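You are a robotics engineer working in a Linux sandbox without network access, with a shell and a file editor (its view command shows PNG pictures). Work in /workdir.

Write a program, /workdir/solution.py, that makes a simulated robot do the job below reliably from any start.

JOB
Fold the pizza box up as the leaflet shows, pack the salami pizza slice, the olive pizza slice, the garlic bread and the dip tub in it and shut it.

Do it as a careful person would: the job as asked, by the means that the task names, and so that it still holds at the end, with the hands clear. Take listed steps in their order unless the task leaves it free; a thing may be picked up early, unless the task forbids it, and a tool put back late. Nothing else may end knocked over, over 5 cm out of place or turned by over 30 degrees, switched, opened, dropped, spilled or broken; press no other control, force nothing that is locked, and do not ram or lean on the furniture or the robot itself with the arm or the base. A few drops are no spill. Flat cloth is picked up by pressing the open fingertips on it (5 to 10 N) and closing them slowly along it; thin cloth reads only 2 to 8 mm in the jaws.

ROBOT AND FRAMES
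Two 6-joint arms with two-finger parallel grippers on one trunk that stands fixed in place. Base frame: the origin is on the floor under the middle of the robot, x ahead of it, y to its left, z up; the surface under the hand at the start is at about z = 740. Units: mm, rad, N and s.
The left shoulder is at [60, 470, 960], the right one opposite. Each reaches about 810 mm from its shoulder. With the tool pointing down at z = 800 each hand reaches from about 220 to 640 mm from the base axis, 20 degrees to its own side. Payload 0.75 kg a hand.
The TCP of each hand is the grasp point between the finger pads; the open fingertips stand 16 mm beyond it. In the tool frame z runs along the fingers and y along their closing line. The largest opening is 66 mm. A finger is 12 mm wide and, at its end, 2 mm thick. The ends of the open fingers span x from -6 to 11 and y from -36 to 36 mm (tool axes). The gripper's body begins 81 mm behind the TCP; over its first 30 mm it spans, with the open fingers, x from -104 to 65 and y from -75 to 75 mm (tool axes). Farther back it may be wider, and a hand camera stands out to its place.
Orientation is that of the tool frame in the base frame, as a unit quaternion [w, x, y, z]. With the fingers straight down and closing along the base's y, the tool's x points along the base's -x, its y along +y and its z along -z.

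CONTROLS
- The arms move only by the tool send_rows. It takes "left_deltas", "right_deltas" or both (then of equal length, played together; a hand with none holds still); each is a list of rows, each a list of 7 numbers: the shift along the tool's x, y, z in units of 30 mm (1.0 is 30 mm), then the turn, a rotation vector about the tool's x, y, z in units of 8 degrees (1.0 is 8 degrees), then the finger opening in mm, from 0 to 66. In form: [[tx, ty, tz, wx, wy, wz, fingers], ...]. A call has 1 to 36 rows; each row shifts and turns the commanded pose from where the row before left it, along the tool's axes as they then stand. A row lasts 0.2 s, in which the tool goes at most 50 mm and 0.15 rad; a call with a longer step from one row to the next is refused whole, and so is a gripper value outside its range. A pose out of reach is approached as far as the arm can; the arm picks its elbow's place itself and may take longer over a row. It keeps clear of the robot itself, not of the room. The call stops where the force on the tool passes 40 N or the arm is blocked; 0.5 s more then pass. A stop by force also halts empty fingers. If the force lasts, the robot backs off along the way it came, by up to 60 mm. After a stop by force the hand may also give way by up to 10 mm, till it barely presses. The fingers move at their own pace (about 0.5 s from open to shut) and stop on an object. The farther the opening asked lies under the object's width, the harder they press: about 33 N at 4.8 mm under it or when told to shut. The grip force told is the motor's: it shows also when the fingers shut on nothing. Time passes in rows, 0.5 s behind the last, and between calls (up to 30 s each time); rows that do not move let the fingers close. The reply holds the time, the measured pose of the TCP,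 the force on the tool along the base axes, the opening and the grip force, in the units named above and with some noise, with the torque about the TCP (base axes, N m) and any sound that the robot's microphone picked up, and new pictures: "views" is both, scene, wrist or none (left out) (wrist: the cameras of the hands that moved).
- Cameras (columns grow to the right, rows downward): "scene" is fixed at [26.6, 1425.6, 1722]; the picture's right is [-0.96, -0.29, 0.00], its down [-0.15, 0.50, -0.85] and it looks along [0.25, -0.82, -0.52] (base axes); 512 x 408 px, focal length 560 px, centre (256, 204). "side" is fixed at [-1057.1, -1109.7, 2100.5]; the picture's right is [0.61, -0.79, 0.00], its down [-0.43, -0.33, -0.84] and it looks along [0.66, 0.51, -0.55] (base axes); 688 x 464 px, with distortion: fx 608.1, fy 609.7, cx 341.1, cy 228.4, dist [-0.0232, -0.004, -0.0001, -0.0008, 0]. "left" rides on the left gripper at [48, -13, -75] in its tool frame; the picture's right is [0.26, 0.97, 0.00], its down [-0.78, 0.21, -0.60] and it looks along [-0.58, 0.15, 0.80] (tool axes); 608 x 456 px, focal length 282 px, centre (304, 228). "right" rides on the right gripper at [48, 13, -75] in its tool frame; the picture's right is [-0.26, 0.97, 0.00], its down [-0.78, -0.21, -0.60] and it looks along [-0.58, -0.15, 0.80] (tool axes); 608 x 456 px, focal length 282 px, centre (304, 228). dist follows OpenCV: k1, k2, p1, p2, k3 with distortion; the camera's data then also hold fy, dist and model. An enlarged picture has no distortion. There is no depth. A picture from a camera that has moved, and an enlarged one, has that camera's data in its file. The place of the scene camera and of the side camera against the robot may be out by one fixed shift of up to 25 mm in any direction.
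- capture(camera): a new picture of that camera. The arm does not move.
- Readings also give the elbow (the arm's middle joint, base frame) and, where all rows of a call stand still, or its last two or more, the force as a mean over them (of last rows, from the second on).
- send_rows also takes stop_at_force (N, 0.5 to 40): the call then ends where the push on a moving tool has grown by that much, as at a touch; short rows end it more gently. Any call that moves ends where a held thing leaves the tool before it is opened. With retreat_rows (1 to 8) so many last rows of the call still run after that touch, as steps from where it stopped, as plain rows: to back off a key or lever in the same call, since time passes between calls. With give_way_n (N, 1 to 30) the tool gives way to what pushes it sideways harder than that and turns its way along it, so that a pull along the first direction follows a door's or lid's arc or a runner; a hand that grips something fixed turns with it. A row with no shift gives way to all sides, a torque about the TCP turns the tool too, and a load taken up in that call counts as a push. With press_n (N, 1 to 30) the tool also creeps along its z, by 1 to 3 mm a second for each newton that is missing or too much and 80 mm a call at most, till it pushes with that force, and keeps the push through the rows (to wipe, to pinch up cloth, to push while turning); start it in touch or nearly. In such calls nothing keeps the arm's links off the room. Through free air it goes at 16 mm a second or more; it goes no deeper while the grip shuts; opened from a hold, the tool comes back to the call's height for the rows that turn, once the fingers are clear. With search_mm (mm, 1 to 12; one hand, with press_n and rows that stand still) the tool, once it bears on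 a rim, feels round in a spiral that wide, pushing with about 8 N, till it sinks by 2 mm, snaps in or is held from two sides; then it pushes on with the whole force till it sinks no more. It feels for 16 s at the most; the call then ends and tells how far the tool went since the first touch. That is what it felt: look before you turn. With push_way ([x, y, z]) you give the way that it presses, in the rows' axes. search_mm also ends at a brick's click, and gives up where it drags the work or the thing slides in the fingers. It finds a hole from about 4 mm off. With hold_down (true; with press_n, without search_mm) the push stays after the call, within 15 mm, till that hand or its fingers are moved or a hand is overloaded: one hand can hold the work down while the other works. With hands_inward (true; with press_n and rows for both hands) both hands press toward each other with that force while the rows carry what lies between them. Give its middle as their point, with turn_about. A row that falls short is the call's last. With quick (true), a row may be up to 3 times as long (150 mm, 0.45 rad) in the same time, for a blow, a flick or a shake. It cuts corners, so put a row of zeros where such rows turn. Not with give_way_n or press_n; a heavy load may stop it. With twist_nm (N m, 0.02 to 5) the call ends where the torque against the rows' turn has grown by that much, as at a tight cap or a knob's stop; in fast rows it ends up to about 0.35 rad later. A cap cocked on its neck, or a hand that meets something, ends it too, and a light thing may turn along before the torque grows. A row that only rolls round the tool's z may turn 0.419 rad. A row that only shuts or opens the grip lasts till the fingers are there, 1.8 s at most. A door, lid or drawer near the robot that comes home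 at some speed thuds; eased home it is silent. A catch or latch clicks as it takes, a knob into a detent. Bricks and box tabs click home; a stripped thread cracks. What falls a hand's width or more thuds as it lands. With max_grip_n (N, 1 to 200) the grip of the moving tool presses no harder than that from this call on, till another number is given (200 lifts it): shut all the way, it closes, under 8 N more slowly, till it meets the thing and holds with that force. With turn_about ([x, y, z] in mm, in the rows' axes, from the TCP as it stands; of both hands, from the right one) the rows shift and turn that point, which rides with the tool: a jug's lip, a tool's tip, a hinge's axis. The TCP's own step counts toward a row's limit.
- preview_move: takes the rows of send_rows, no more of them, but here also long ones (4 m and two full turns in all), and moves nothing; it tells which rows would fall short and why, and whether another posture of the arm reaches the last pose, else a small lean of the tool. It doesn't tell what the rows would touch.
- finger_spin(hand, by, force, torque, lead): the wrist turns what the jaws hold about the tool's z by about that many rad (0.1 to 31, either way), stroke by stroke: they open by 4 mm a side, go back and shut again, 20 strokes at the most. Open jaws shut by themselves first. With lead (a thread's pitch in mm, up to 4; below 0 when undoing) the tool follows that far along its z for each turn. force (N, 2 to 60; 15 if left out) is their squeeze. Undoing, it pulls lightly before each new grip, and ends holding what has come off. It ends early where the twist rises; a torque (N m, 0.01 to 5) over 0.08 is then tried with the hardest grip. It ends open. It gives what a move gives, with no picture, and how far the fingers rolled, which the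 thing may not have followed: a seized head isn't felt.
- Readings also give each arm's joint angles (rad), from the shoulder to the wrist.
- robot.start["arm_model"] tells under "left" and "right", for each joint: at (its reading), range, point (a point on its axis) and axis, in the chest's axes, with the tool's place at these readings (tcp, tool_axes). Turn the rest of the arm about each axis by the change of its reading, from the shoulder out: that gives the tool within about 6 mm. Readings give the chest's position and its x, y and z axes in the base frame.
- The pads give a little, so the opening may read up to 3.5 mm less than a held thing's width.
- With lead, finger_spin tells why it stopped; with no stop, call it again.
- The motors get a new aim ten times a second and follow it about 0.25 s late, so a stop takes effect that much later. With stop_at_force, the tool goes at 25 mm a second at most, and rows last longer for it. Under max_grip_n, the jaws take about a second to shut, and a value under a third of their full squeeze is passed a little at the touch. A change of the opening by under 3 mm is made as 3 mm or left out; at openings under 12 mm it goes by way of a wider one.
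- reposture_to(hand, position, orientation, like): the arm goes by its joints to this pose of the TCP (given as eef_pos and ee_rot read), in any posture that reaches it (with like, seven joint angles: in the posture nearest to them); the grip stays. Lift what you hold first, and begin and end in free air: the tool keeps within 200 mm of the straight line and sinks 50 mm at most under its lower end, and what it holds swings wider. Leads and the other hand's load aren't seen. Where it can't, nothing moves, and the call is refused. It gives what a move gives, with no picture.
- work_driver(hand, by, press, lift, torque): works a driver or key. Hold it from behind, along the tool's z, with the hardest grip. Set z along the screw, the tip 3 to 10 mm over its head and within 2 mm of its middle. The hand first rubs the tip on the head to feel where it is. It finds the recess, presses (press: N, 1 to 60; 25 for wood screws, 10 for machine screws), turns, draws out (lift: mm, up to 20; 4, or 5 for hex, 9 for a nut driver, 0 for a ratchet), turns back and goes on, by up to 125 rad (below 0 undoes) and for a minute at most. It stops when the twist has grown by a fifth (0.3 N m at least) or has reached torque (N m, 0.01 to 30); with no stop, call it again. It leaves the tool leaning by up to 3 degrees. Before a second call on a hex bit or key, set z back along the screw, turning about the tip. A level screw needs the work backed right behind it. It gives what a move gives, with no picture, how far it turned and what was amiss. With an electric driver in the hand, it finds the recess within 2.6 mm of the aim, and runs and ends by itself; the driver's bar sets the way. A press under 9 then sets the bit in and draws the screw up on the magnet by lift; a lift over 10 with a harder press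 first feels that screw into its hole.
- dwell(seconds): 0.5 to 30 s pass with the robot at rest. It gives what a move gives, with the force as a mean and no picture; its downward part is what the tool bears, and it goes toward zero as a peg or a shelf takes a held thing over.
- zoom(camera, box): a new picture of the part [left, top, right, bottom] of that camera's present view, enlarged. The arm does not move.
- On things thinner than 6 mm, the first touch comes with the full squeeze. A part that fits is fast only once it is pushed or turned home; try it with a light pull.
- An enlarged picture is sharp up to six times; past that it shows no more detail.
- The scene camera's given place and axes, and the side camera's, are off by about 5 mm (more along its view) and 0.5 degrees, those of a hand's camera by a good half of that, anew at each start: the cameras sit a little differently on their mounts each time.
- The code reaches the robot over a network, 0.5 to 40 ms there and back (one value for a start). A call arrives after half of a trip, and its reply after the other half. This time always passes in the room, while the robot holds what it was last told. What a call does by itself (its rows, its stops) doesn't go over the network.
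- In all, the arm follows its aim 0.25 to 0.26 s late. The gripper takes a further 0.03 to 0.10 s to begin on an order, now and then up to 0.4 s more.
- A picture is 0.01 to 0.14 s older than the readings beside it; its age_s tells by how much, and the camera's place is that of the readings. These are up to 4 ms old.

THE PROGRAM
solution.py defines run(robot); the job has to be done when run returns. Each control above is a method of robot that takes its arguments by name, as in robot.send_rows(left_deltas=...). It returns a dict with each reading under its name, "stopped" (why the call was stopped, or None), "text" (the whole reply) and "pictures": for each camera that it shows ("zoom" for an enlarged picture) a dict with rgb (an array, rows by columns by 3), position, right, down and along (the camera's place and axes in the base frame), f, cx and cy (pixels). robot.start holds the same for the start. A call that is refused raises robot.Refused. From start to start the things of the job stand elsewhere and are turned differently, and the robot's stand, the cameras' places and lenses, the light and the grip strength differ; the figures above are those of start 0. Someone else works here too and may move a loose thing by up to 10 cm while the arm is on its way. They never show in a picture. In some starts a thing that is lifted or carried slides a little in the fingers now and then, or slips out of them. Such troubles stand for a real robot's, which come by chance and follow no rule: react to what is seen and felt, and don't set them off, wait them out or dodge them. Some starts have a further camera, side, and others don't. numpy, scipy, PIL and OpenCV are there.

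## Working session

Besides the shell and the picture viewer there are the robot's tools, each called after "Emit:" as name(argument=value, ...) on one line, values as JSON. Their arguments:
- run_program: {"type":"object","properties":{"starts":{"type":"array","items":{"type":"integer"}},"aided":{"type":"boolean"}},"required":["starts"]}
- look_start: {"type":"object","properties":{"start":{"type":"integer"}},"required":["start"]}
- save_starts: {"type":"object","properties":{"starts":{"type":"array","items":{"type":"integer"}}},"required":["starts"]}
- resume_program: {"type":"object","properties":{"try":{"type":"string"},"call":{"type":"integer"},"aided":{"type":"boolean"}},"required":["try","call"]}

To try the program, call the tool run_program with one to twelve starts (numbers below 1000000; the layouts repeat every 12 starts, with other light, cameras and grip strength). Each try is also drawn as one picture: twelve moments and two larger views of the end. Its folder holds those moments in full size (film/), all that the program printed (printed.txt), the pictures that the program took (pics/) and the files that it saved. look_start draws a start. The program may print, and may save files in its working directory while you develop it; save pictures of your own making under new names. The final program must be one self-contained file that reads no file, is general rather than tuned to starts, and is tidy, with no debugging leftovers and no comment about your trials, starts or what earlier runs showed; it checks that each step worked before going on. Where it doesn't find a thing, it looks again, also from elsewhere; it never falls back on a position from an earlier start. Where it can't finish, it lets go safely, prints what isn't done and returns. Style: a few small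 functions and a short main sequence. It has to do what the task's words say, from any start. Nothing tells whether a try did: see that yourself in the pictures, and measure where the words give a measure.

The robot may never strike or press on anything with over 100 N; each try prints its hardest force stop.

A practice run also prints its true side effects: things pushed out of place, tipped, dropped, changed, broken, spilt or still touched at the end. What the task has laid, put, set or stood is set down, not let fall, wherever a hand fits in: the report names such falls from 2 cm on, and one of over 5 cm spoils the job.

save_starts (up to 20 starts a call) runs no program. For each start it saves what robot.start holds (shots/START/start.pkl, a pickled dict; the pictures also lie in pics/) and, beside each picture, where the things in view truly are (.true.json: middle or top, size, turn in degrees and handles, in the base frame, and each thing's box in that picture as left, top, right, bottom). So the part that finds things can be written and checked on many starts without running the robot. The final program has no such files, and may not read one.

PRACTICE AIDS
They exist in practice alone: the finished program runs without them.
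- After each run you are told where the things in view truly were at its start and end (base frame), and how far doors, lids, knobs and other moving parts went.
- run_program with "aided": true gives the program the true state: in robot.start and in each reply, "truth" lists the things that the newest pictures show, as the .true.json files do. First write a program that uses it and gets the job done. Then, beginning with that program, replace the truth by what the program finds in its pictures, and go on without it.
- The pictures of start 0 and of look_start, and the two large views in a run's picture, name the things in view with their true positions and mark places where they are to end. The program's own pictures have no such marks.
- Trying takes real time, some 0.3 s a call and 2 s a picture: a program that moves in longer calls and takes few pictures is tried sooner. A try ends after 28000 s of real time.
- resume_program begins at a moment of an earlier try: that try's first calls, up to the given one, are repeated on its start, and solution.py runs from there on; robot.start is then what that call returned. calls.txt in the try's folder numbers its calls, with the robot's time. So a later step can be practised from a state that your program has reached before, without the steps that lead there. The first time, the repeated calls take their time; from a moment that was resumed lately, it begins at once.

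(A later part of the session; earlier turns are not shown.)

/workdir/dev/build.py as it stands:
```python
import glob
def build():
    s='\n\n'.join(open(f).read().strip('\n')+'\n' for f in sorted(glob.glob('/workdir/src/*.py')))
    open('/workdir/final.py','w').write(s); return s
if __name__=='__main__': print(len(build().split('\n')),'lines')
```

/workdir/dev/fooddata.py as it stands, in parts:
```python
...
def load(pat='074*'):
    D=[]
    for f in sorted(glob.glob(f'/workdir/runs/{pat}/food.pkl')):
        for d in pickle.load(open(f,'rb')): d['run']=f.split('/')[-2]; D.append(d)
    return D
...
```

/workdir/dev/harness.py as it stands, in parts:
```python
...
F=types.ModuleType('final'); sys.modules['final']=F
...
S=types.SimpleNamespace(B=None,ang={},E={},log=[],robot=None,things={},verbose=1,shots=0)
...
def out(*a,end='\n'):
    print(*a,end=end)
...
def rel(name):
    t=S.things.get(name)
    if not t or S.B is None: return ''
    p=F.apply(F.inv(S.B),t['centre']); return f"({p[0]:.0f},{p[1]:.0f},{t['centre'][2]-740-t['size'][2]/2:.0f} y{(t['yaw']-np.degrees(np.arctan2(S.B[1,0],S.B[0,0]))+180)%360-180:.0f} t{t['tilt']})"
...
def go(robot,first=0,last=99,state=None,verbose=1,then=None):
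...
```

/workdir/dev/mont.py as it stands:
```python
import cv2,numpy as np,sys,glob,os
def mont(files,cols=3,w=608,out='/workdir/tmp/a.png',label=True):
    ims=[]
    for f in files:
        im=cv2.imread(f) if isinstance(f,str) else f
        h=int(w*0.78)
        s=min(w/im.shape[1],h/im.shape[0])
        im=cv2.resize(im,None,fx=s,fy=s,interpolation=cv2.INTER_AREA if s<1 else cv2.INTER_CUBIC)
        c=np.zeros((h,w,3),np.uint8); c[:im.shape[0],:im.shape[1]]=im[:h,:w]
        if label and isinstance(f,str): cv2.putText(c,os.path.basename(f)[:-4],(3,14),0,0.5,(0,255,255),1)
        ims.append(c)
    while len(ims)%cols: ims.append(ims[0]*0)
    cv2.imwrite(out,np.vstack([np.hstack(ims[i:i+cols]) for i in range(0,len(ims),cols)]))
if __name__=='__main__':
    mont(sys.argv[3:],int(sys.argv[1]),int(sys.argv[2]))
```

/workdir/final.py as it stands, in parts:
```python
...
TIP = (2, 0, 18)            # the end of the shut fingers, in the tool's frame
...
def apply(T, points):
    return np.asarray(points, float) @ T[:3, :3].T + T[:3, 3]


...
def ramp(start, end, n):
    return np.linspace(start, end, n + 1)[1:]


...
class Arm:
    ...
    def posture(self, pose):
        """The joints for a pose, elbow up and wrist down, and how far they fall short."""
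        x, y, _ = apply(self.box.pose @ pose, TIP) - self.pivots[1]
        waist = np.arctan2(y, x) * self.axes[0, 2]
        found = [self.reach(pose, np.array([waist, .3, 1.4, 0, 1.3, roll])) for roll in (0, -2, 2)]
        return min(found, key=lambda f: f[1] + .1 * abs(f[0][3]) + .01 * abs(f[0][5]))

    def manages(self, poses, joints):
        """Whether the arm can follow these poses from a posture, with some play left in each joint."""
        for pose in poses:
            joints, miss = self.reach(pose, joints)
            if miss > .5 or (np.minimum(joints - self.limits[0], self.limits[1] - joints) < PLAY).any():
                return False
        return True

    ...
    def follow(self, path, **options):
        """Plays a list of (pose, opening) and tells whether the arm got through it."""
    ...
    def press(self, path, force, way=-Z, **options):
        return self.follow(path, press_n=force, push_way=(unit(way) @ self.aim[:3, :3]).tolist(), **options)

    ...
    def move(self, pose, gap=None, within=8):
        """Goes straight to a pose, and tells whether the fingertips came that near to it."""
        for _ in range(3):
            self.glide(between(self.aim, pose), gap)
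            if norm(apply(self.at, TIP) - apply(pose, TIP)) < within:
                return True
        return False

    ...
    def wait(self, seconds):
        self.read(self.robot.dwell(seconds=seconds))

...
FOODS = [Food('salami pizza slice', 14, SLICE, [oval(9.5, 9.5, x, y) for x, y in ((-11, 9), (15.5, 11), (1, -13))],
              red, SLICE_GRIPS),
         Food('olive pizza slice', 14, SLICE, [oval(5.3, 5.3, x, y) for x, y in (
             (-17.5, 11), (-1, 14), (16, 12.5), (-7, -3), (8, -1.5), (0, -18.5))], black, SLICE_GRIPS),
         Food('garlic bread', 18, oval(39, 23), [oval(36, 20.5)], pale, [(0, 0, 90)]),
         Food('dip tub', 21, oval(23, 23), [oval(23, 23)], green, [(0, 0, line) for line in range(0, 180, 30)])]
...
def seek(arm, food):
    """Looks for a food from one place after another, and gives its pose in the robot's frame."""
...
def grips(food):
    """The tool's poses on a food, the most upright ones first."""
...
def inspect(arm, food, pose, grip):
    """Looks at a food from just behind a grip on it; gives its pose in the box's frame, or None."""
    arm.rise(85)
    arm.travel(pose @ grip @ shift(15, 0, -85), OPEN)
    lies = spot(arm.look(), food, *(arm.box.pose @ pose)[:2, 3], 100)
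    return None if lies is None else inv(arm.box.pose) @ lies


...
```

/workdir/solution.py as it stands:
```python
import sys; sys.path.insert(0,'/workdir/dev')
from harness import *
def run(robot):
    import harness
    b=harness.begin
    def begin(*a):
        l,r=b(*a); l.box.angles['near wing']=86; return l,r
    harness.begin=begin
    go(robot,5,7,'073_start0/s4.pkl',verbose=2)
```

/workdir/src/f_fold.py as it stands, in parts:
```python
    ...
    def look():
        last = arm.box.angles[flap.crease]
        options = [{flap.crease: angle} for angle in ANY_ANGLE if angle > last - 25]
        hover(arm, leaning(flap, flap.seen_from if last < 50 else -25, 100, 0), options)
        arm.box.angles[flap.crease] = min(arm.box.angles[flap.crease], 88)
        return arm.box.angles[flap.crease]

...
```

```bash
cd /workdir; cat src/f_fold.py
```

```text
# ---------------------------------------------------------------- handling the card

Flap = namedtuple('Flap', 'crease edge width way seen_from')


def flap(crease, x, y, outward, width, way, seen_from=-25):
    """A flap, worked at the point (x, y) of its crease, with the tool's y pointing out (1) or in (-1).

    While it is low, its slope shows best from `seen_from` mm outside the crease.
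    """
    return Flap(crease, shift(x, y, CARD) @ turn(Z, outward), width, way, seen_from)


FAR_SIDE = flap('far side', -96.5, 0, 180, 48.3, -1)
NEAR_SIDE = flap('near side', 96.5, 0, 0, 48.3, 1)
FRONT = flap('front', 0, -101.7, -90, 47.9, 1)
WALL_TOP = flap('wall top', 0, -149.6, -90, 54.4, 1)
NEAR_WING = flap('near wing', 91.7, 225, 0, 40.7, 1, 60)
FAR_WING = flap('far wing', -91.7, 250, 180, 40.7, -1, 70)
LID_FLAP = flap('lid flap', 0, 343, 90, 40.5, -1)


def leaning(flap, x, z, tilt, gap=0):
    """The tool's pose with its inner fingertip at (x, z) from the crease, the fingers pointing out by `tilt`."""
    along = (sin(tilt), 0, -cos(tilt))
    return flap.edge @ tool((x, 0, z), along, flap.way * X, at=TIP - flap.way * gap / 2 * Y)


def bring(arm, poses, width):
    """Takes the shut hand along these poses, going on after a stop as long as it holds something this wide."""
    for _ in range(4):
        nearest = np.argmin([norm(pose[:3, 3] - arm.at[:3, 3]) for pose in poses])
        arrived = arm.glide(poses[nearest:], 0)
        if arrived or arm.opening < width - 1:
            break
    return arrived and arm.opening >= width - 1


def drag(arm, x, y):
    """Drags the flat blank under two fingertips till its far side lies at (x, y) and faces clear of the arm's line."""
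    for _ in range(8):
        pose = arm.box.pose
        askew = six(inv(on_table(0, 0, 172)) @ pose)[5]
        goal = pose @ turn(Z, -max(askew, 0))
        goal[:2, 3] += (x, y) - (goal @ FAR_SIDE.edge)[:2, 3]
        ways = {v: (apply(inv(pose) @ goal, v * Y) - v * Y) * (1, 1, 0) for v in (20, 300)}
        v = 20 if norm(ways[20]) > 30 else 300 if askew > 8 else None
        if v is None:
            return
        start = tool((0, v, CARD), -Z, X)
        arm.travel(shift(z=90) @ start, 40)
        arm.move(shift(z=12) @ start)
        arm.press([(start, 40)] * 4, 5)
        arm.press([(pose, 40) for pose in between(start, shift(*ways[v] * 1.15) @ start, 10)], 5)
        arm.box.pose = pose @ (shift(*ways[v]) if v == 20 else turn(Z, -np.degrees(ways[v][0] / v)))
        hover(arm, shift(z=150) @ start, reach=80, swing=16)
    raise NotDone('the blank could not be dragged into place')


def carry(arm, x, y, side=1):
    """Slides the box to (x, y) by its near (1) or far (-1) side, and turns it square to the robot."""
    goal, hold = on_table(x, y), tool((99 * side, 20, 26), -Z, X)
    for _ in range(3):
        off = six(inv(goal) @ arm.box.pose)
        if norm(off[:2]) < 15 and abs(off[5]) < 4:
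            return
        hover(arm, shift(-25 * side, 0, 120) @ hold)
        arm.move(shift(z=35) @ hold, 40)
        arm.move(hold, within=3)
        arm.grip(0, 20)
        if arm.opening > .8:
            arm.follow([(pose, 0) for pose in between(hold, inv(arm.box.pose) @ goal @ hold, 12, 3)])
            arm.box.pose = laid_flat(arm.pose(arm.joints) @ inv(hold))
        arm.grip(40)
        arm.rise()
    if norm((goal - arm.box.pose)[:2, 3]) > 30:
        raise NotDone('the box could not be slid into place')


def pin(arm, x, y, along, closing, force):
    """Holds the card down at (x, y) with the shut fingers till the hand is next moved."""
    hover(arm, tool((x, y, 110), along, closing))
    arm.move(tool((x, y, 12), along, closing), 0)
    for _ in range(3):
        if arm.press([(tool((x, y, CARD), along, closing), 0)] * 5, force, hold_down=True):
            return
    raise NotDone('the box could not be held down')


def level(arm, pose, tilt, down):
    """Rocks the pressing hand till one fingertip bears on the card and the other on the table; gives that tilt."""
    def outer_height():
        arm.press([(pose(tilt), OPEN)] * 2, 15, down)
        return apply(arm.at, TIP + np.sign(tilt_way) * OPEN / 2 * Y)[2]

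    tilt_way = (pose(1)[:3, 2] - pose(0)[:3, 2]) @ pose(0)[:3, 1]
    heights = [outer_height()]
    while tilt < 3 and heights[-1] < min(heights) + .4:
        tilt += .7
        heights.append(outer_height())
    while tilt > -8 and heights[-1] > min(heights) + .25:
        tilt -= .6
        heights.append(outer_height())
    return tilt


def wedge(arm, flap):
    """Raises a low flap: one fingertip pins the card behind the crease while the other lifts the flap's edge."""
    angle = arm.box.angles[flap.crease]
    flat, behind = angle < 6, OPEN - flap.width * cos(angle)
    tilt, x = (-6, -behind - 2) if flat else (0, -behind + 2)
    keep = min(6, OPEN - 9 - flap.width)
    shoulder = apply(inv(arm.box.pose @ flap.edge), arm.pivots[1])
    down = flap.edge[:3, :3] @ (.35 * min(unit(shoulder[:2])[0], 0), 0, -1)     # a pressing arm tends to stretch

    def pose(x, z, tilt):
        return leaning(flap, x, z + max(0, -OPEN * sin(tilt) - CARD), tilt, OPEN)

    def least_gap(tilt):
        """The opening that keeps the inner fingertip out of the crease."""
        lift = max(0, flap.width * sin(angle) - 6) + keep * sin(max(tilt, 0))
        return np.sqrt(flap.width ** 2 - lift ** 2) + keep * cos(tilt)

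    arm.move(pose(5 - behind, 55, tilt), OPEN)
    arm.move(pose(5 - behind, 7, tilt), within=1.5)
    arm.follow([(pose(5 - behind, z, tilt), OPEN) for z in (5, 3, 1.5)]
               + [(pose(u, 1, tilt), OPEN) for u in ramp(5 - behind, x, 3)])
    bears = all(arm.press([(pose(x, 1, tilt), OPEN)] * 2, force, down) for force in (4, 8, 12, 15))
    if bears and flat:
        tilt = level(arm, lambda t: pose(x, 1, t), tilt, down)
    if bears and arm.press([(pose(x, 1, tilt), least_gap(0))] * 3, 15, down, max_grip_n=9):
        tilts = np.r_[ramp(tilt, 10, 8), ramp(10, 22 if flat else 30, 8)]
        gaps = [max(least_gap(t), flat * (arm.opening - 3 - (k + 1) // 3 * 3)) for k, t in enumerate(tilts)]
        path = [(pose(x - min(10, 2 * k + 2), 1, t), gaps[k]) for k, t in enumerate(tilts)]
        way = flap.edge[:3, :3] @ (-.2, 0, -1)
        if all(arm.press(part, 15, way, max_grip_n=14 if flat else 9) for part in (path[:8], path[8:])):
            arm.wait(3)
    tilt = np.degrees(np.arcsin(arm.aim[:3, 2] @ flap.edge[:3, 0]))
    arm.follow([(pose(-behind - 12, 12, tilt), OPEN)] * 2, max_grip_n=200)
    arm.move(pose(-behind, 75, tilt / 2))


def overbend(arm, flap, most):
    """Pinches a steep flap near its edge and bends it far past upright, so that it springs back to upright."""
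    angle = arm.box.angles[flap.crease]
    low = max(7, flap.width * sin(angle) - 15)
    x = (flap.width * cos(angle) + low * cos(angle) / sin(angle)) / 2
    radius = flap.width * (1 - sin(angle)) + low
    lean = np.degrees(np.arctan((99 + radius) / 75)) - 4

    def pose(bend, radius=radius):
        return leaning(flap, x + radius * cos(bend), radius * sin(bend) - CARD / 2, min(bend - 90, lean))

    arm.move(pose(90, 70), 56)
    arm.move(pose(90, low), within=2)
    arm.follow([(pose(90, z), 0) for z in (low, low, *ramp(low, radius, 5))], max_grip_n=15)
    if arm.opening > .8:
        if arm.follow([(pose(bend), 0) for bend in (90, *ramp(90, most, 17))], max_grip_n=200):
            arm.wait(4)
        reached = 90 + np.degrees(np.arcsin(arm.aim[:3, 2] @ flap.edge[:3, 0]))
        arm.follow([(pose(bend), 0) for bend in ramp(reached, 90, 12)])
    arm.grip(36)
    arm.rise()


def fold(arm, flap, goal, put_back, most=156):
    """Works on a flap till it rests at `goal` degrees or more; `put_back` returns the box to where this is done."""
    def look():
        last = arm.box.angles[flap.crease]
        options = [{flap.crease: angle} for angle in ANY_ANGLE if angle > last - 25]
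        hover(arm, leaning(flap, flap.seen_from if last < 50 else -25, 100, 0), options)
        arm.box.angles[flap.crease] = min(arm.box.angles[flap.crease], 88)
        return arm.box.angles[flap.crease]

    put_back()
    place, overbent = arm.box.pose @ flap.edge, 0
    for _ in range(20):
        angle = look()
        if angle >= goal - 3 * max(overbent - 1, 0):
            return
        if norm((arm.box.pose @ flap.edge - place)[:2, 3]) > 30:
            put_back()
            hover(arm, leaning(flap, -25, 100, 0))
        if angle < 50:
            wedge(arm, flap)
        else:
            overbend(arm, flap, most)
            overbent += 1
    raise NotDone(f'the {flap.crease} does not stay up')


def turn_ear(arm, u, v):
    """Pinches the ear at the corner (u, v) of the box and rolls it far inward, so that it springs back to square."""
    ear = f"{'near' if u > 0 else 'far'} {'back' if v > 0 else 'front'} ear"

    def pose(bend, z=22):
        outward = np.array([u * cos(bend), v * sin(bend), 0])
        return tool((u * (96.5 - 38 * sin(bend)), v * (98.2 + 38 * cos(bend)), z), -Z, -v * outward)

    for _ in range(4):
        hover(arm, pose(0, 100), options=[{ear: angle} for angle in (-7, 25, 55)])
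        angle = arm.box.angles[ear]
        arm.move(shift(2 * u) @ pose(angle, 60), 30)
        arm.move(shift(2 * u) @ pose(angle), within=2)
        arm.grip(0)
        rolled = arm.opening > .8 and arm.follow([(pose(bend), 0) for bend in ramp(angle, 150, 22)])
        if rolled:
            arm.wait(4)
            rolled = arm.opening > .8
            arm.follow([(pose(bend), 0) for bend in ramp(150, 90, 9)])
        arm.grip(24)
        arm.rise()
        if rolled:
            arm.box.angles[ear] = 86
            return
    raise NotDone(f'the {ear} could not be turned in')


def roll_over(arm):
    """Gets a fingertip under the inner wall and pushes it up, over the ears and down into the box."""
    way = np.array([(112, 11, 35, 0), (93, 11, 35, 0), (84, 20, 35, 0), (72, 32, 35, 0), (59, 44, 35, 0),
                    (45, 56, 30, 25), (31, 64, 25, 50), (5, 70, 20, 50), (-12, 69, 18, 50), (-24, 65, 15, 50),
                    (-31, 56, 12, 50), (-33, 46, 10, 50), (-32, 38, 7, 42), (-29, 31, 5, 36), (-20, 21, 0, 24),
                    (-9, 16, 0, 12)], float)    # fingertip from the front crease, lean of the fingers, opening
    hover(arm, leaning(FRONT, 90, 110, -20))
    arm.move(leaning(FRONT, 115, 55, -35), 0)
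    arm.move(leaning(FRONT, 112, 11, -35), within=2)
    steps = np.concatenate([ramp(a, b, int(norm((b - a)[:2]) / 7) + 2) for a, b in zip(way, way[1:])])
    return arm.follow([(leaning(FRONT, x, z, -lean, gap), gap) for x, z, lean, gap in steps]) and arm.grip(0)


def click_home(arm):
    """Squeezes the doubled wall low down and rocks it till both tabs have clicked into the floor."""
    def pose(x, z, tilt=0):
        return leaning(FRONT, x, z, tilt)

    arm.clicks = 0
    for low in (5, 3, 7, 4):
        arm.follow([(pose(-11, 16), 26)] * 2 + [(pose(-11, z), 26) for z in ramp(16, low, 4)])
        arm.follow([(pose(-8, low + 1), 0)] * 3)
        for tilt in (-8, 4, -8, 4, -8, 4, 0):
            arm.follow([(p, 0) for p in between(arm.aim, pose(-5, low + 1, tilt), degrees=2.5)])
        if arm.clicks >= 2:
            break
    arm.grip(30)
    arm.rise()
    return arm.clicks >= 2


def sweep(arm, flap):
    """Wipes an upright flap over flat with one fingertip, so that it springs back to lean inward."""
    def pose(bend):
        return leaning(flap, 30 * cos(bend) + 3.5 * sin(bend), 30 * sin(bend) - 3.5 * cos(bend) - CARD / 2, 0)

    for _ in range(3):
        hover(arm, leaning(flap, -40, 100, 0), options=[{flap.crease: angle} for angle in (70, 85, 100)])
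        if arm.box.angles[flap.crease] > 96:
            return
        arm.move(shift(z=45) @ pose(60), 0)
        arm.move(pose(60), within=3)
        if arm.follow([(pose(bend), 0) for bend in ramp(60, 176, 19)]):
            arm.wait(4)
            arm.follow([(pose(bend), 0) for bend in ramp(176, 80, 8)])
        arm.rise()
    raise NotDone(f'the {flap.crease} does not lean inward')


def lift_back(arm):
    """Swings the back wall and the lid up by the near wing, and lets them sink back to rest."""
    def pose(bend, z=18):
        tilt = min(.55 * bend, 35)
        return tool(apply(turn(X, bend, (0, 101.7, CARD / 2)), (93.5, 250, z)), (0, sin(tilt), -cos(tilt)), X)

    for _ in range(3):
        hover(arm, shift(-25) @ pose(0, 100))
        arm.move(pose(0, 60), 30)
        arm.move(pose(0), within=3)
        arm.grip(0, 15)
        lifted = arm.opening > .8 and arm.follow([(pose(bend), 0) for bend in ramp(0, 91, 24)])
        if lifted:
            arm.wait(4)
            arm.follow([(pose(bend), 0) for bend in ramp(91, 50, 9)])
        arm.grip(30)
        arm.move(arm.aim @ shift(z=-60))
        arm.rise(200)
        hover(arm, tool((-30, 290, 220), -Z, X), options=[{'back': angle} for angle in (0, 15, 30, 45)])
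        if arm.box.angles['back'] > 15:
            return
    raise NotDone('the back wall could not be raised')


def lid_pose(slope):
    """The pose in which the shut fingers bear on the outside of the lid, near its end, when it has this slope."""
    back, tilt = min(.87 * slope, 91), np.interp(slope, (90, 180), (15, 40))
    lid = panel_frames(dict.fromkeys(PANELS, 0) | {'back': back, 'lid': slope - back})['lid']
    point = apply(lid, (0, 344.5, 0)) + (0, 2, -18) if slope < 90 else apply(lid, (0, 326.5, -2))
    return tool(point, (0, -sin(tilt), -cos(tilt)), -Y)


def push_lid(arm, start, end):
    return bring(arm, [lid_pose(slope) for slope in ramp(start, end, int((end - start) / 3) + 1)], 0)
```

```bash
cd /workdir; cat src/c_vision.py; ls runs | tail -8; ls runs/075_start0 runs/075_start0/pics | head -80; cat runs/075_start0/printed.txt | tail -30
```

```text
# ---------------------------------------------------------------- seeing the box

Fit = namedtuple('Fit', 'box angles hits misses weight')


def camera_frame(picture):
    axes = np.c_[picture['right'], picture['down'], picture['along']]
    return frame(Rotation.from_matrix(axes).as_matrix(), picture['position'])


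class View:
    """A hand camera's picture, sorted into card (1), table (-1) and anything else (0)."""

    def __init__(self, picture, camera):
        self.camera, self.f = camera, picture['f']
        self.centre = np.array([picture['cx'], picture['cy']]) - .5
        rgb = cv2.GaussianBlur(picture['rgb'].astype('f4'), (0, 0), .7) + 6
        rows, columns = np.indices(rgb.shape[:2])
        rays = np.dstack([columns - self.centre[0], rows - self.centre[1], np.full(rows.shape, self.f)])
        x, y, _ = np.moveaxis(self.on_plane(rays, TABLE), 2, 0)
        work = rgb[(x > TABLE_EDGE) & (x < 720) & (abs(y + 100) < 550)]
        self.rgb = rgb / np.median(work[work[:, 2] >= .85 * np.percentile(work[:, 2], 96)], 0)
        warmth, bright = np.log(self.rgb[..., 0] / self.rgb[..., 2]), self.rgb.max(2)
        self.kind = ((warmth > .24) & (bright > .24)).astype('f4') - ((warmth < .19) & (bright > .45))
        self.kind[y > BOARD_EDGE] = 0

    def project(self, points):
        """Pixels of points that are given in the camera's frame."""
        return self.centre + self.f * points[..., :2] / np.maximum(points[..., 2:], 1)

    def on_plane(self, rays, height):
        """Where rays that are given in the camera's frame meet a level plane, in the robot's frame."""
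        rays = rays @ self.camera[:3, :3].T
        return self.camera[:3, 3] + rays * (height - self.camera[2, 3]) / np.minimum(rays[..., 2:], -1e-6)

    def sample(self, image, pixels):
        x, y = np.float32(pixels[..., 0]), np.float32(pixels[..., 1])
        return cv2.remap(image, x, y, cv2.INTER_LINEAR)


def meets_card(frames, eye, targets):
    """Which rays from the eye through the targets meet a panel."""
    hit = np.zeros(len(targets), bool)
    for k, back in enumerate(inv(frames)):
        start, rays = apply(back, eye), (targets - eye) @ back[:3, :3].T
        for face in (0, CARD):
            t = (face - start[2]) / (rays[:, 2] + 1e-9)
            x, y = np.clip((start[:2] + t[:, None] * rays[:, :2]) * 2 + 800.5, 0, 1599).astype(int).T
            hit |= (t > 0) & (SHEET[y, x] >> k & 1 > 0)
    return hit


def silhouette(view, box, angles):
    """Points of the box's outline as the camera would see it, the outward way at each, and their panels."""
    frames = np.array(list(panel_frames(angles).values()))
    eye = inv(box) @ view.camera
    points = np.einsum('nij,nj->ni', frames[RIM_PANELS, :3, :3], RIM_POINTS) + frames[RIM_PANELS, :3, 3]
    along = np.einsum('nij,nj->ni', frames[RIM_PANELS, :3, :3], RIM_DIRECTIONS)
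    rays = points - eye[:3, 3]
    across = unit(np.cross(rays, along))
    pixel = across * norm(rays, axis=1, keepdims=True) / view.f
    hit = {k: meets_card(frames, eye[:3, 3], points + k * pixel) for k in (-5, -1, 1, 5)}
    side = np.int8(hit[-1] & hit[-5] & ~hit[1] & ~hit[5]) - np.int8(hit[1] & hit[5] & ~hit[-1] & ~hit[-5])
    keep = (side != 0) & (rays @ eye[:3, 2] > 40)
    return points[keep], (across * side[:, None])[keep], RIM_PANELS[keep]


def search(view, box, angles, reach, swing, step):
    """The score and pose of the best place for the box within `reach` mm and `swing` degrees of the guess."""
    points, outward, _ = silhouette(view, box, angles)
    if len(points) < 20:
        return -np.inf, box
    steps = np.arange(-(reach // step), reach // step + 1) * step
    shifts = np.array([(x, y, 0) for x in steps for y in steps])
    to_camera, best = inv(view.camera) @ box, []
    for yaw in np.linspace(-swing, swing, int(swing * 3 / step) * 2 + 1):
        kinds = []
        for side in (-1, 1):
            seen = apply(to_camera @ turn(Z, yaw), points[::2] + side * step * outward[::2])
            kinds.append(view.sample(view.kind, view.project(seen + (shifts @ to_camera[:3, :3].T)[:, None])))
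        scores = np.minimum(kinds[0], -kinds[1]).sum(1) - .02 * norm(shifts, axis=1)
        best.append((scores.max(), box @ shift(*shifts[scores.argmax()]) @ turn(Z, yaw)))
    return max(best, key=lambda found: found[0])


def find_edges(view, pixels, normals, reach):
    """How far along each normal the card gives way to the table (nan: nowhere), and whether that place is in view."""
    offsets = np.arange(-reach - 3, reach + 4)
    lines = pixels[:, None] + normals[:, None] * offsets[:, None]
    kind, blue = view.sample(view.kind, lines), view.sample(view.rgb[..., 2], lines)
    rise = (blue[:, 4:-2] - blue[:, 2:-4]) / (blue[:, 6:] + .05)
    rise *= (kind[:, :-6] > .3) & (kind[:, 6:] < -.3)
    k = np.clip((rise * np.exp(-(offsets[3:-3] / reach) ** 2)).argmax(1), 1, 2 * reach - 1)
    before, top, after = (rise[np.arange(len(k)), k + i] for i in (-1, 0, 1))
    found = k - reach + np.clip(.5 * (before - after) / np.minimum(before - 2 * top + after, -1e-6), -.5, .5)
    return np.where(top > .06, found, np.nan), (abs(kind[:, [reach - 2, reach + 8]]) > .5).all(1)


def crease_levers(angles, points, gradients, panels):
    """How each measured edge moves for a degree at each crease."""
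    columns = []
    for T, (_, point, axis, _) in zip(panel_frames(angles).values(), PANELS.values()):
        columns.append(np.cross(points - apply(T, (*point, CARD / 2)), gradients) @ (T[:3, :3] @ axis))
    return np.radians(np.transpose(columns)) * MOVED_BY[panels]


def refine(view, box, angles, spread, reaches):
    """Fits the box's pose and creases to the edges in the picture; `spread` tells how far each may be off."""
    change, prior = np.zeros(len(spread)), np.diag(1 / np.square(spread))
    fit = Fit(box, angles, 0, 0, None)
    for reach in reaches:
        points, outward, panels = silhouette(view, fit.box, fit.angles)
        if len(points) < 20:
            return Fit(box, angles, 0, 0, None)
        to_camera = inv(view.camera) @ fit.box
        seen = apply(to_camera, points)
        planes = outward @ to_camera[:3, :3].T
        off, visible = find_edges(view, view.project(seen), unit(planes[:, :2]), reach)
        gradients = outward * (view.f / seen[:, 2] / norm(planes[:, :2], axis=1))[:, None]
        rows = np.c_[gradients, np.radians(np.cross(points, gradients)),
                     crease_levers(fit.angles, points, gradients, panels)][np.isfinite(off)]
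        errors, step, scale = off[np.isfinite(off)], np.zeros(len(spread)), max(reach / 4, 1)
        for wide in (3, 1.5, 1):
            weights = .25 / (scale * (1 + ((errors - rows @ step) / (wide * scale)) ** 2)) ** 2
            weight = rows.T @ (rows * weights[:, None])
            step = np.linalg.solve(weight + prior, rows.T @ (weights * errors) - prior @ change)
        change += step
        hit = abs(off) < 2.5
        visible &= view.on_plane(seen, TABLE)[:, 0] > TABLE_EDGE
        fit = Fit(fit.box @ nudge(step[:6]), dict(zip(PANELS, change[6:] + list(angles.values()))),
                  hit.sum(), (visible & ~hit).sum(), weight[:6, :6])
    return fit


def overlap(view, box, angles):
    """By how many pixels the card outweighs the table within the box's outline."""
    covered = np.zeros(view.kind.shape, np.uint8)
    for k, T in enumerate(panel_frames(angles).values()):
        pixels = view.project(apply(inv(view.camera) @ box @ T, RIM_POINTS[RIM_PANELS == k]))
        for face in (pixels[::2], pixels[1::2]):
            cv2.fillPoly(covered, [np.int32(np.clip(face, -3e3, 3e3) * 16)], 1, shift=4)
    return view.kind[covered > 0].sum()


def locate(view, box, options, reach=40, swing=8, sure=True):
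    """The box near the guess, with its creases near one of the `options`, or None if the picture doesn't show it.

    With `sure` the camera's pose is trusted, so that the box is known to lie flat at the table's height.
    """
    step = 10 if sure else 20
    spread = [15, 15, *((1.2, .25, .25) if sure else (20, 4, 4)), 5]
    for name, (parent, *_) in PANELS.items():
        loose = 4 if name.endswith(' ear') and options[0][parent] > 70 else 1.5 if options[0][name] else .1
        spread.append(20 if np.ptp([o[name] for o in options]) else loose)
    found = sorted(((*search(view, box, o, reach, swing, step), o) for o in options), key=lambda f: -f[0])
    starts = [(B, o) for _, B, o in found[:4]] + [(box, o) for *_, o in found[:2]]
    reaches = (24, 16, 10, 6, 4, 4) if sure else (40, 32, 24, 16, 10, 6, 4, 4)
    fits = [refine(view, B, o, spread, reaches) for B, o in starts]
    fits = [fit for fit in fits if fit.hits >= 40 and fit.misses < .35 * fit.hits]
    return max(fits, key=lambda fit: overlap(view, fit.box, fit.angles), default=None)


073_start0
074_start13
074_start16
074_start18
074_start19
074_start21
074_start22
075_start0
runs/075_start0:
calls.txt
fail.pkl
film
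film.png
final_used.py
log.pkl
pics
printed.txt
s5.pkl
solution.py

runs/075_start0/pics:
1111_right.json
1111_right.png
1113_right.json
1113_right.png
1124_right.json
1124_right.png
1130_right.json
1130_right.png
1140_left.json
1140_left.png
1142_left.json
1142_left.png
1144_left.json
1144_left.png
1146_left.json
1146_left.png
1159_left.json
1159_left.png
1161_left.json
1161_left.png
1171_left.json
1171_left.png
1173_left.json
1173_left.png
1189_left.json
1189_left.png
1191_left.json
1191_left.png
1204_left.json
1204_left.png
1206_left.json
1206_left.png
1217_left.json
1217_left.png
1219_left.json
1219_left.png
1237_left.json
1237_left.png
1239_left.json
1239_left.png
1256_left.json
1256_left.png
1258_left.json
1258_left.png
1275_left.json
1275_left.png
[e-0,-2,0 h112-14] [bac=30/30 e2,-2,-1 h146-0] 
lift_back@1053  (373,27,181) 30 -1 [e-1,-2,-0 h68-0] 
== s5 @1066 (328,38,181) iw=98 nfe=90 ns=89 wt=81 fro=90 ffe=90 nbe=84 bac=30 fs=89 nw=86 fbe=85 fw=84 lf=100
[e1,-1,-1 h186-1] seek@1072 0.72 [0.74 -257,-334 y29 (-255,-332,12 y29 t0)] 
sal@1082 p0 r0 x0 to(40,-31 y-105) up=-1.6 g54/0 (-256,-332,12 y29 t0) bring False g0 (-232,-314,12 y19 t0) [0.65 -235,-315 y19 (-232,-315,12 y19 t0)] [0.78 -234,-315 y20 (-232,-315,12 y19 t0)] 
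sal@1095 p0 r0 x0 to(40,-31 y-105) up=None g66/0 (-232,-315,12 y19 t0) [0.76 -235,-315 y19 (-232,-315,12 y19 t0)] [0.75 -234,-316 y20 (-232,-315,12 y19 t0)] 
sal@1111 p0 r0 x0 to(40,-31 y-105) up=2.8 g53/0 (-233,-313,12 y20 t0) bring False g0 (-233,-313,12 y20 t0) [0.75 -236,-315 y20 (-233,-313,12 y20 t0)] [0.78 -235,-315 y20 (-233,-313,12 y20 t0)] 
sal@1126 p0 r0 x0 to(40,-31 y-105) up=-0.9 g54/0 (-232,-314,12 y20 t0) bring False g0 (-224,-307,12 y12 t0) [0.74 -225,-309 y13 (-224,-307,12 y12 t0)] [0.78 -225,-308 y12 (-224,-307,12 y12 t0)] 
sal@1140 p0 r0 x0 to(33,-38 y-165) up=None g66/0 (-224,-307,12 y12 t0) [0.77 -225,-308 y12 (-224,-307,12 y12 t0)] [0.75 -225,-309 y13 (-224,-307,12 y12 t0)] 
sal@1157 p0 r0 x0 to(33,-38 y-165) up=3.6 g57/2 (-224,-307,12 y12 t0)  >>1158 ['stopped in row 5 (left hand): the held thing left the tool; the comman'] bring False g1 (-221,-306,12 y12 t0) [0.76 -222,-308 y12 (-221,-306,12 y12 t0)] [0.79 -222,-308 y12 (-221,-306,12 y12 t0)] 
sal@1176 p0 r0 x0 to(33,-38 y-165) up=3.6 g52/6 (-221,-306,12 y12 t0)  >>1177 ['stopped in row 5 (left hand): the held thing left the tool; the comman'] bring False g0 (-218,-307,12 y10 t0) [0.74 -220,-308 y11 (-218,-307,12 y10 t0)] [0.79 -220,-308 y11 (-218,-307,12 y10 t0)] 
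sal@1194 p0 r0 x0 to(33,-38 y-165) up=1.8 g54/3 (-221,-307,12 y10 t0)  >>1195 ['stopped in row 6 (left hand): the held thing left the tool; the comman'] bring False g0 (-217,-302,12 y6 t0) [0.77 -218,-303 y7 (-217,-302,12 y6 t0)] 
NOT DONE: the salami pizza slice could not be laid in the box

== fail @1201 (328,38,181) iw=98 nfe=90 ns=89 wt=81 fro=90 ffe=90 nbe=84 bac=30 fs=89 nw=86 fbe=85 fw=84 lf=100
178s
```

```bash
cd /workdir; python3 - <<'E'
import json,glob
f=sorted(glob.glob('shots/*/pics/*scene.true.json')+glob.glob('shots/*/*scene*.true.json')+glob.glob('pics/*scene*.true.json'))
print(f[:3])
d=json.load(open(f[0]))
for t in (d if isinstance(d,list) else d['things']):
    if 'now' not in t: print(t)
E
cat runs/075_start0/calls.txt | sed -n 1072,1086p | cut -c1-260; python3 dev/mont.py 2 800 runs/075_start0/pics/1146_left.png runs/075_start0/pics/1159_left.png
```

```text
['shots/0/pics/000_scene.true.json', 'shots/1/pics/000_scene.true.json', 'shots/10/pics/000_scene.true.json']
{'name': 'pizza box', 'centre': [426.0, -43.0, 741.0], 'size': [193.0, 203.0, 3.0], 'yaw': -160.0, 'tilt': 0, 'foot_top_z': [740.0, 743.0], 'box': [240, 199, 306, 236]}
{'name': 'salami pizza slice', 'centre': [577.0, 375.0, 762.0], 'size': [77.0, 82.0, 20.0], 'yaw': -150.0, 'tilt': 0, 'foot_top_z': [752.0, 772.0], 'box': [160, 272, 188, 296]}
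{'name': 'pizza box inside', 'top': [427.0, -45.0, 743.0], 'size': [166.0, 166.0], 'yaw': -160.0}
{'name': 'olive pizza slice', 'centre': [501.0, 317.0, 762.0], 'size': [77.0, 82.0, 20.0], 'yaw': 25.0, 'tilt': 0, 'foot_top_z': [752.0, 772.0], 'box': [197, 266, 225, 287]}
{'name': 'garlic bread', 'centre': [415.0, 284.0, 761.0], 'size': [78.0, 46.0, 18.0], 'yaw': 123.0, 'tilt': 0, 'foot_top_z': [752.0, 770.0], 'box': [235, 263, 253, 285]}
{'name': 'dip tub', 'centre': [346.0, 249.0, 763.0], 'size': [46.0, 46.0, 22.0], 'yaw': 117.0, 'tilt': 0, 'foot_top_z': [752.0, 773.0], 'box': [264, 262, 281, 277]}
{'name': 'pizza board', 'centre': [472.0, 312.0, 746.0], 'size': [125.0, 350.0, 12.0], 'yaw': 117.0, 'tilt': 0, 'foot_top_z': [740.0, 752.0], 'box': [155, 259, 289, 305]}
1072 1816.4 s capture
1073 1821.5 s send_rows
1074 1821.5 s capture
1075 1822.9 s send_rows
1076 1823.9 s send_rows
1077 1825.0 s send_rows
1078 1825.8 s send_rows
1079 1826.5 s send_rows
1080 1827.2 s send_rows
1081 1828.0 s send_rows
1082 1828.9 s send_rows
1083 1835.7 s send_rows
1084 1836.7 s send_rows
1085 1837.4 s send_rows
1086 1844.4 s send_rows
```

View /workdir/tmp/a.png

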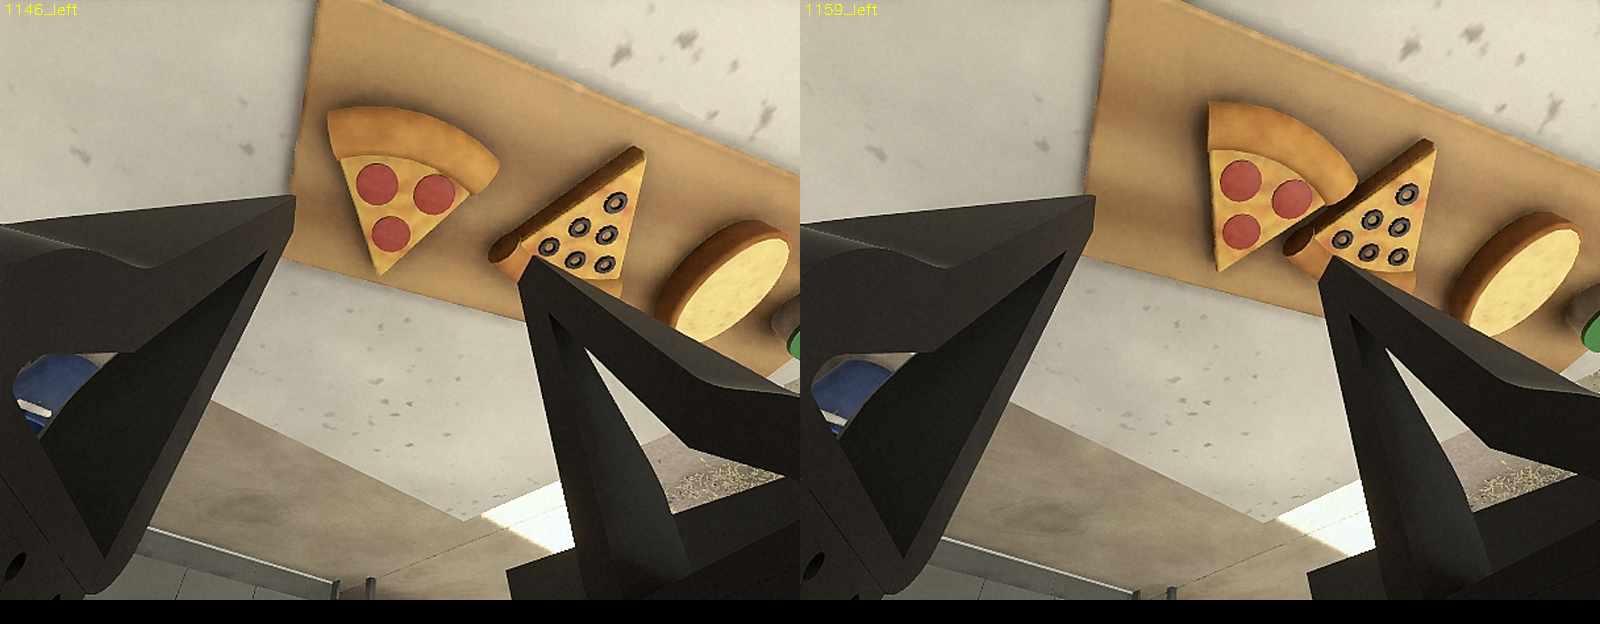

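```bash
cd /workdir; ls runs/074_start13 runs/074_start21; cat runs/074_start13/printed.txt | head; cat runs/074_start13/solution.py; python3 - <<'E'
import json
for s in range(12):
    d=json.load(open(f'shots/{s}/pics/000_scene.true.json'))
    d=d if isinstance(d,list) else d['things']
    print(s,[(t['name'][:3],t['centre'][:2],t['yaw']) for t in d if t['name'] in('salami pizza slice','olive pizza slice','garlic bread','dip tub','pizza board')])
E
```

```text
runs/074_start13:
calls.txt
film
film.png
final_used.py
food.pkl
log.pkl
pics
printed.txt
s0.pkl
solution.py

runs/074_start21:
calls.txt
film
film.png
final_used.py
food.pkl
log.pkl
pics
printed.txt
s0.pkl
solution.py

== s0 @26 (384,-146,176) 
52s
import sys; sys.path.insert(0,'/workdir/dev')
from harness import *
def then(left,right):
    data=[]
    def shot(tag):
        p=S.robot.capture(camera='left')['pictures']['left']
        data.append(dict(tag=tag,pic={k:p[k] for k in ('rgb','f','cx','cy')},camera=left.camera(left.joints),E=S.E['left'],things=dict(S.things)))
    for v in ((330,300,260,0),(440,400,260,-90),(440,230,260,90),(480,330,230,-15)):
        F.visit(left,*v); shot(v)
    for n in ('dip tub','garlic bread','olive pizza slice','salami pizza slice'):
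        x,y,_=S.things[n]['centre']; d=np.array([x-60,y-470]); r=np.hypot(*d)
        F.visit(left,x,y,100,np.degrees(np.arctan2(d[1],d[0])),d/r*max(0,r-540)/250); shot(n)
    pickle.dump(data,open('food.pkl','wb'))
def run(robot): go(robot,0,0,None,verbose=1,then=then)
0 [('sal', [577.0, 375.0], -150.0), ('oli', [501.0, 317.0], 25.0), ('gar', [415.0, 284.0], 123.0), ('dip', [346.0, 249.0], 117.0), ('piz', [472.0, 312.0], 117.0)]
1 [('sal', [345.0, 281.0], -5.0), ('oli', [440.0, 286.0], 170.0), ('gar', [530.0, 265.0], -92.0), ('dip', [607.0, 254.0], -98.0), ('piz', [467.0, 273.0], -98.0)]
2 [('sal', [540.0, 340.0], -154.0), ('oli', [461.0, 286.0], 21.0), ('gar', [373.0, 259.0], 119.0), ('dip', [301.0, 228.0], 113.0)]
3 [('sal', [364.0, 436.0], -51.0), ('oli', [434.0, 370.0], 124.0), ('gar', [480.0, 291.0], -138.0), ('dip', [526.0, 228.0], -144.0), ('piz', [443.0, 342.0], -144.0)]
4 [('sal', [653.0, 363.0], -145.0), ('oli', [583.0, 298.0], 30.0), ('gar', [500.0, 257.0], 128.0), ('dip', [434.0, 215.0], 122.0), ('piz', [554.0, 290.0], 122.0)]
5 [('sal', [603.0, 388.0], -139.0), ('oli', [539.0, 317.0], 36.0), ('gar', [461.0, 268.0], 134.0), ('dip', [399.0, 220.0], 128.0), ('piz', [511.0, 306.0], 128.0)]
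6 [('sal', [643.0, 251.0], 166.0), ('oli', [548.0, 261.0], -19.0), ('gar', [463.0, 297.0], 79.0), ('dip', [388.0, 320.0], 73.0), ('piz', [523.0, 278.0], 73.0)]
7 [('sal', [418.0, 274.0], -13.0), ('oli', [513.0, 265.0], 162.0), ('gar', [598.0, 231.0], -100.0), ('dip', [673.0, 209.0], -106.0), ('piz', [538.0, 249.0], -106.0)]
8 [('sal', [669.0, 290.0], -174.0), ('oli', [577.0, 267.0], 1.0), ('gar', [485.0, 272.0], 99.0), ('dip', [407.0, 268.0], 93.0)]
9 [('sal', [485.0, 385.0], -142.0), ('oli', [419.0, 316.0], 33.0), ('gar', [339.0, 271.0], 131.0), ('dip', [275.0, 226.0], 125.0), ('piz', [390.0, 307.0], 125.0)]
10 [('sal', [601.0, 338.0], -172.0), ('oli', [509.0, 312.0], 3.0), ('gar', [417.0, 313.0], 101.0), ('dip', [339.0, 307.0], 95.0)]
11 [('sal', [687.0, 292.0], -165.0), ('oli', [599.0, 254.0], 10.0), ('gar', [508.0, 243.0], 108.0), ('dip', [431.0, 227.0], 102.0), ('piz', [569.0, 257.0], 102.0)]
```

```bash
cd /workdir; cat > solution.py <<'E'
import sys; sys.path.insert(0,'/workdir/dev')
from harness import *
from numpy.linalg import inv
def gf(a): return f"{a.opening:.1f}/{S.robot.last['left_grip_force']:.1f}"
def then(left,right):
    a=left; sh,tu,Z,X,Y,TIP=F.shift,F.turn,F.Z,F.X,F.Y,F.TIP
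    for k,cfgs in ((0,[((0,2,0),4),((12,18,118),4),((-12,18,62),4),((0,8,0),6),((12,18,118),6)]),(1,[((0,8,0),4)]),(2,[((0,0,90),3)]),(3,[((0,0,0),4)])):
        food=F.FOODS[k]; start=inv(a.box.pose)@F.seek(a,food)
        for g,force in cfgs:
            fd=food._replace(grips=[g])
            grip=next(q for q in F.grips(fd) if a.manages([sh(z=80)@start@q,start@q],a.posture(sh(z=80)@start@q)[0]))
            start=F.inspect(a,food,start,grip); pose=start@grip
            out('\n',food.name[:3],g,force,end=' ')
            a.move(sh(z=35)@pose,66); a.move(sh(z=4)@pose,within=1.5)
            zs=[F.apply(a.at,TIP)[2]]
            for p in (3,3,6):
                a.press([(a.aim,66)]*3,p); zs.append(F.apply(a.at,TIP)[2])
            out(np.array(zs),end=' ')
            up=zs[-1]-F.apply(pose,TIP)[2]+2
            a.move(sh(z=up+12)@pose); a.move(sh(z=up)@pose,within=1.5); out('z',F.apply(a.at,TIP)[2].round(1),end=' ')
            a.grip(0,force); out(gf(a),end=' ')
            for _ in range(3): a.wait(.7); out(gf(a),end=' ')
            a.look(); out(rel(food.name),end=' ')
            a.follow([(sh(z=up+z)@pose,0) for z in F.ramp(0,40,8)]); a.wait(3); a.look(); out('UP',gf(a),rel(food.name),end=' ')
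            a.move(sh(z=up)@pose,within=1.5); a.grip(66); a.wait(1); a.look(); out('DOWN',rel(food.name),end=' ')
            start=F.inspect(a,food,start,grip)
def run(robot): go(robot,0,0,None,verbose=1,then=then)
E
```

```text
(no output)
```

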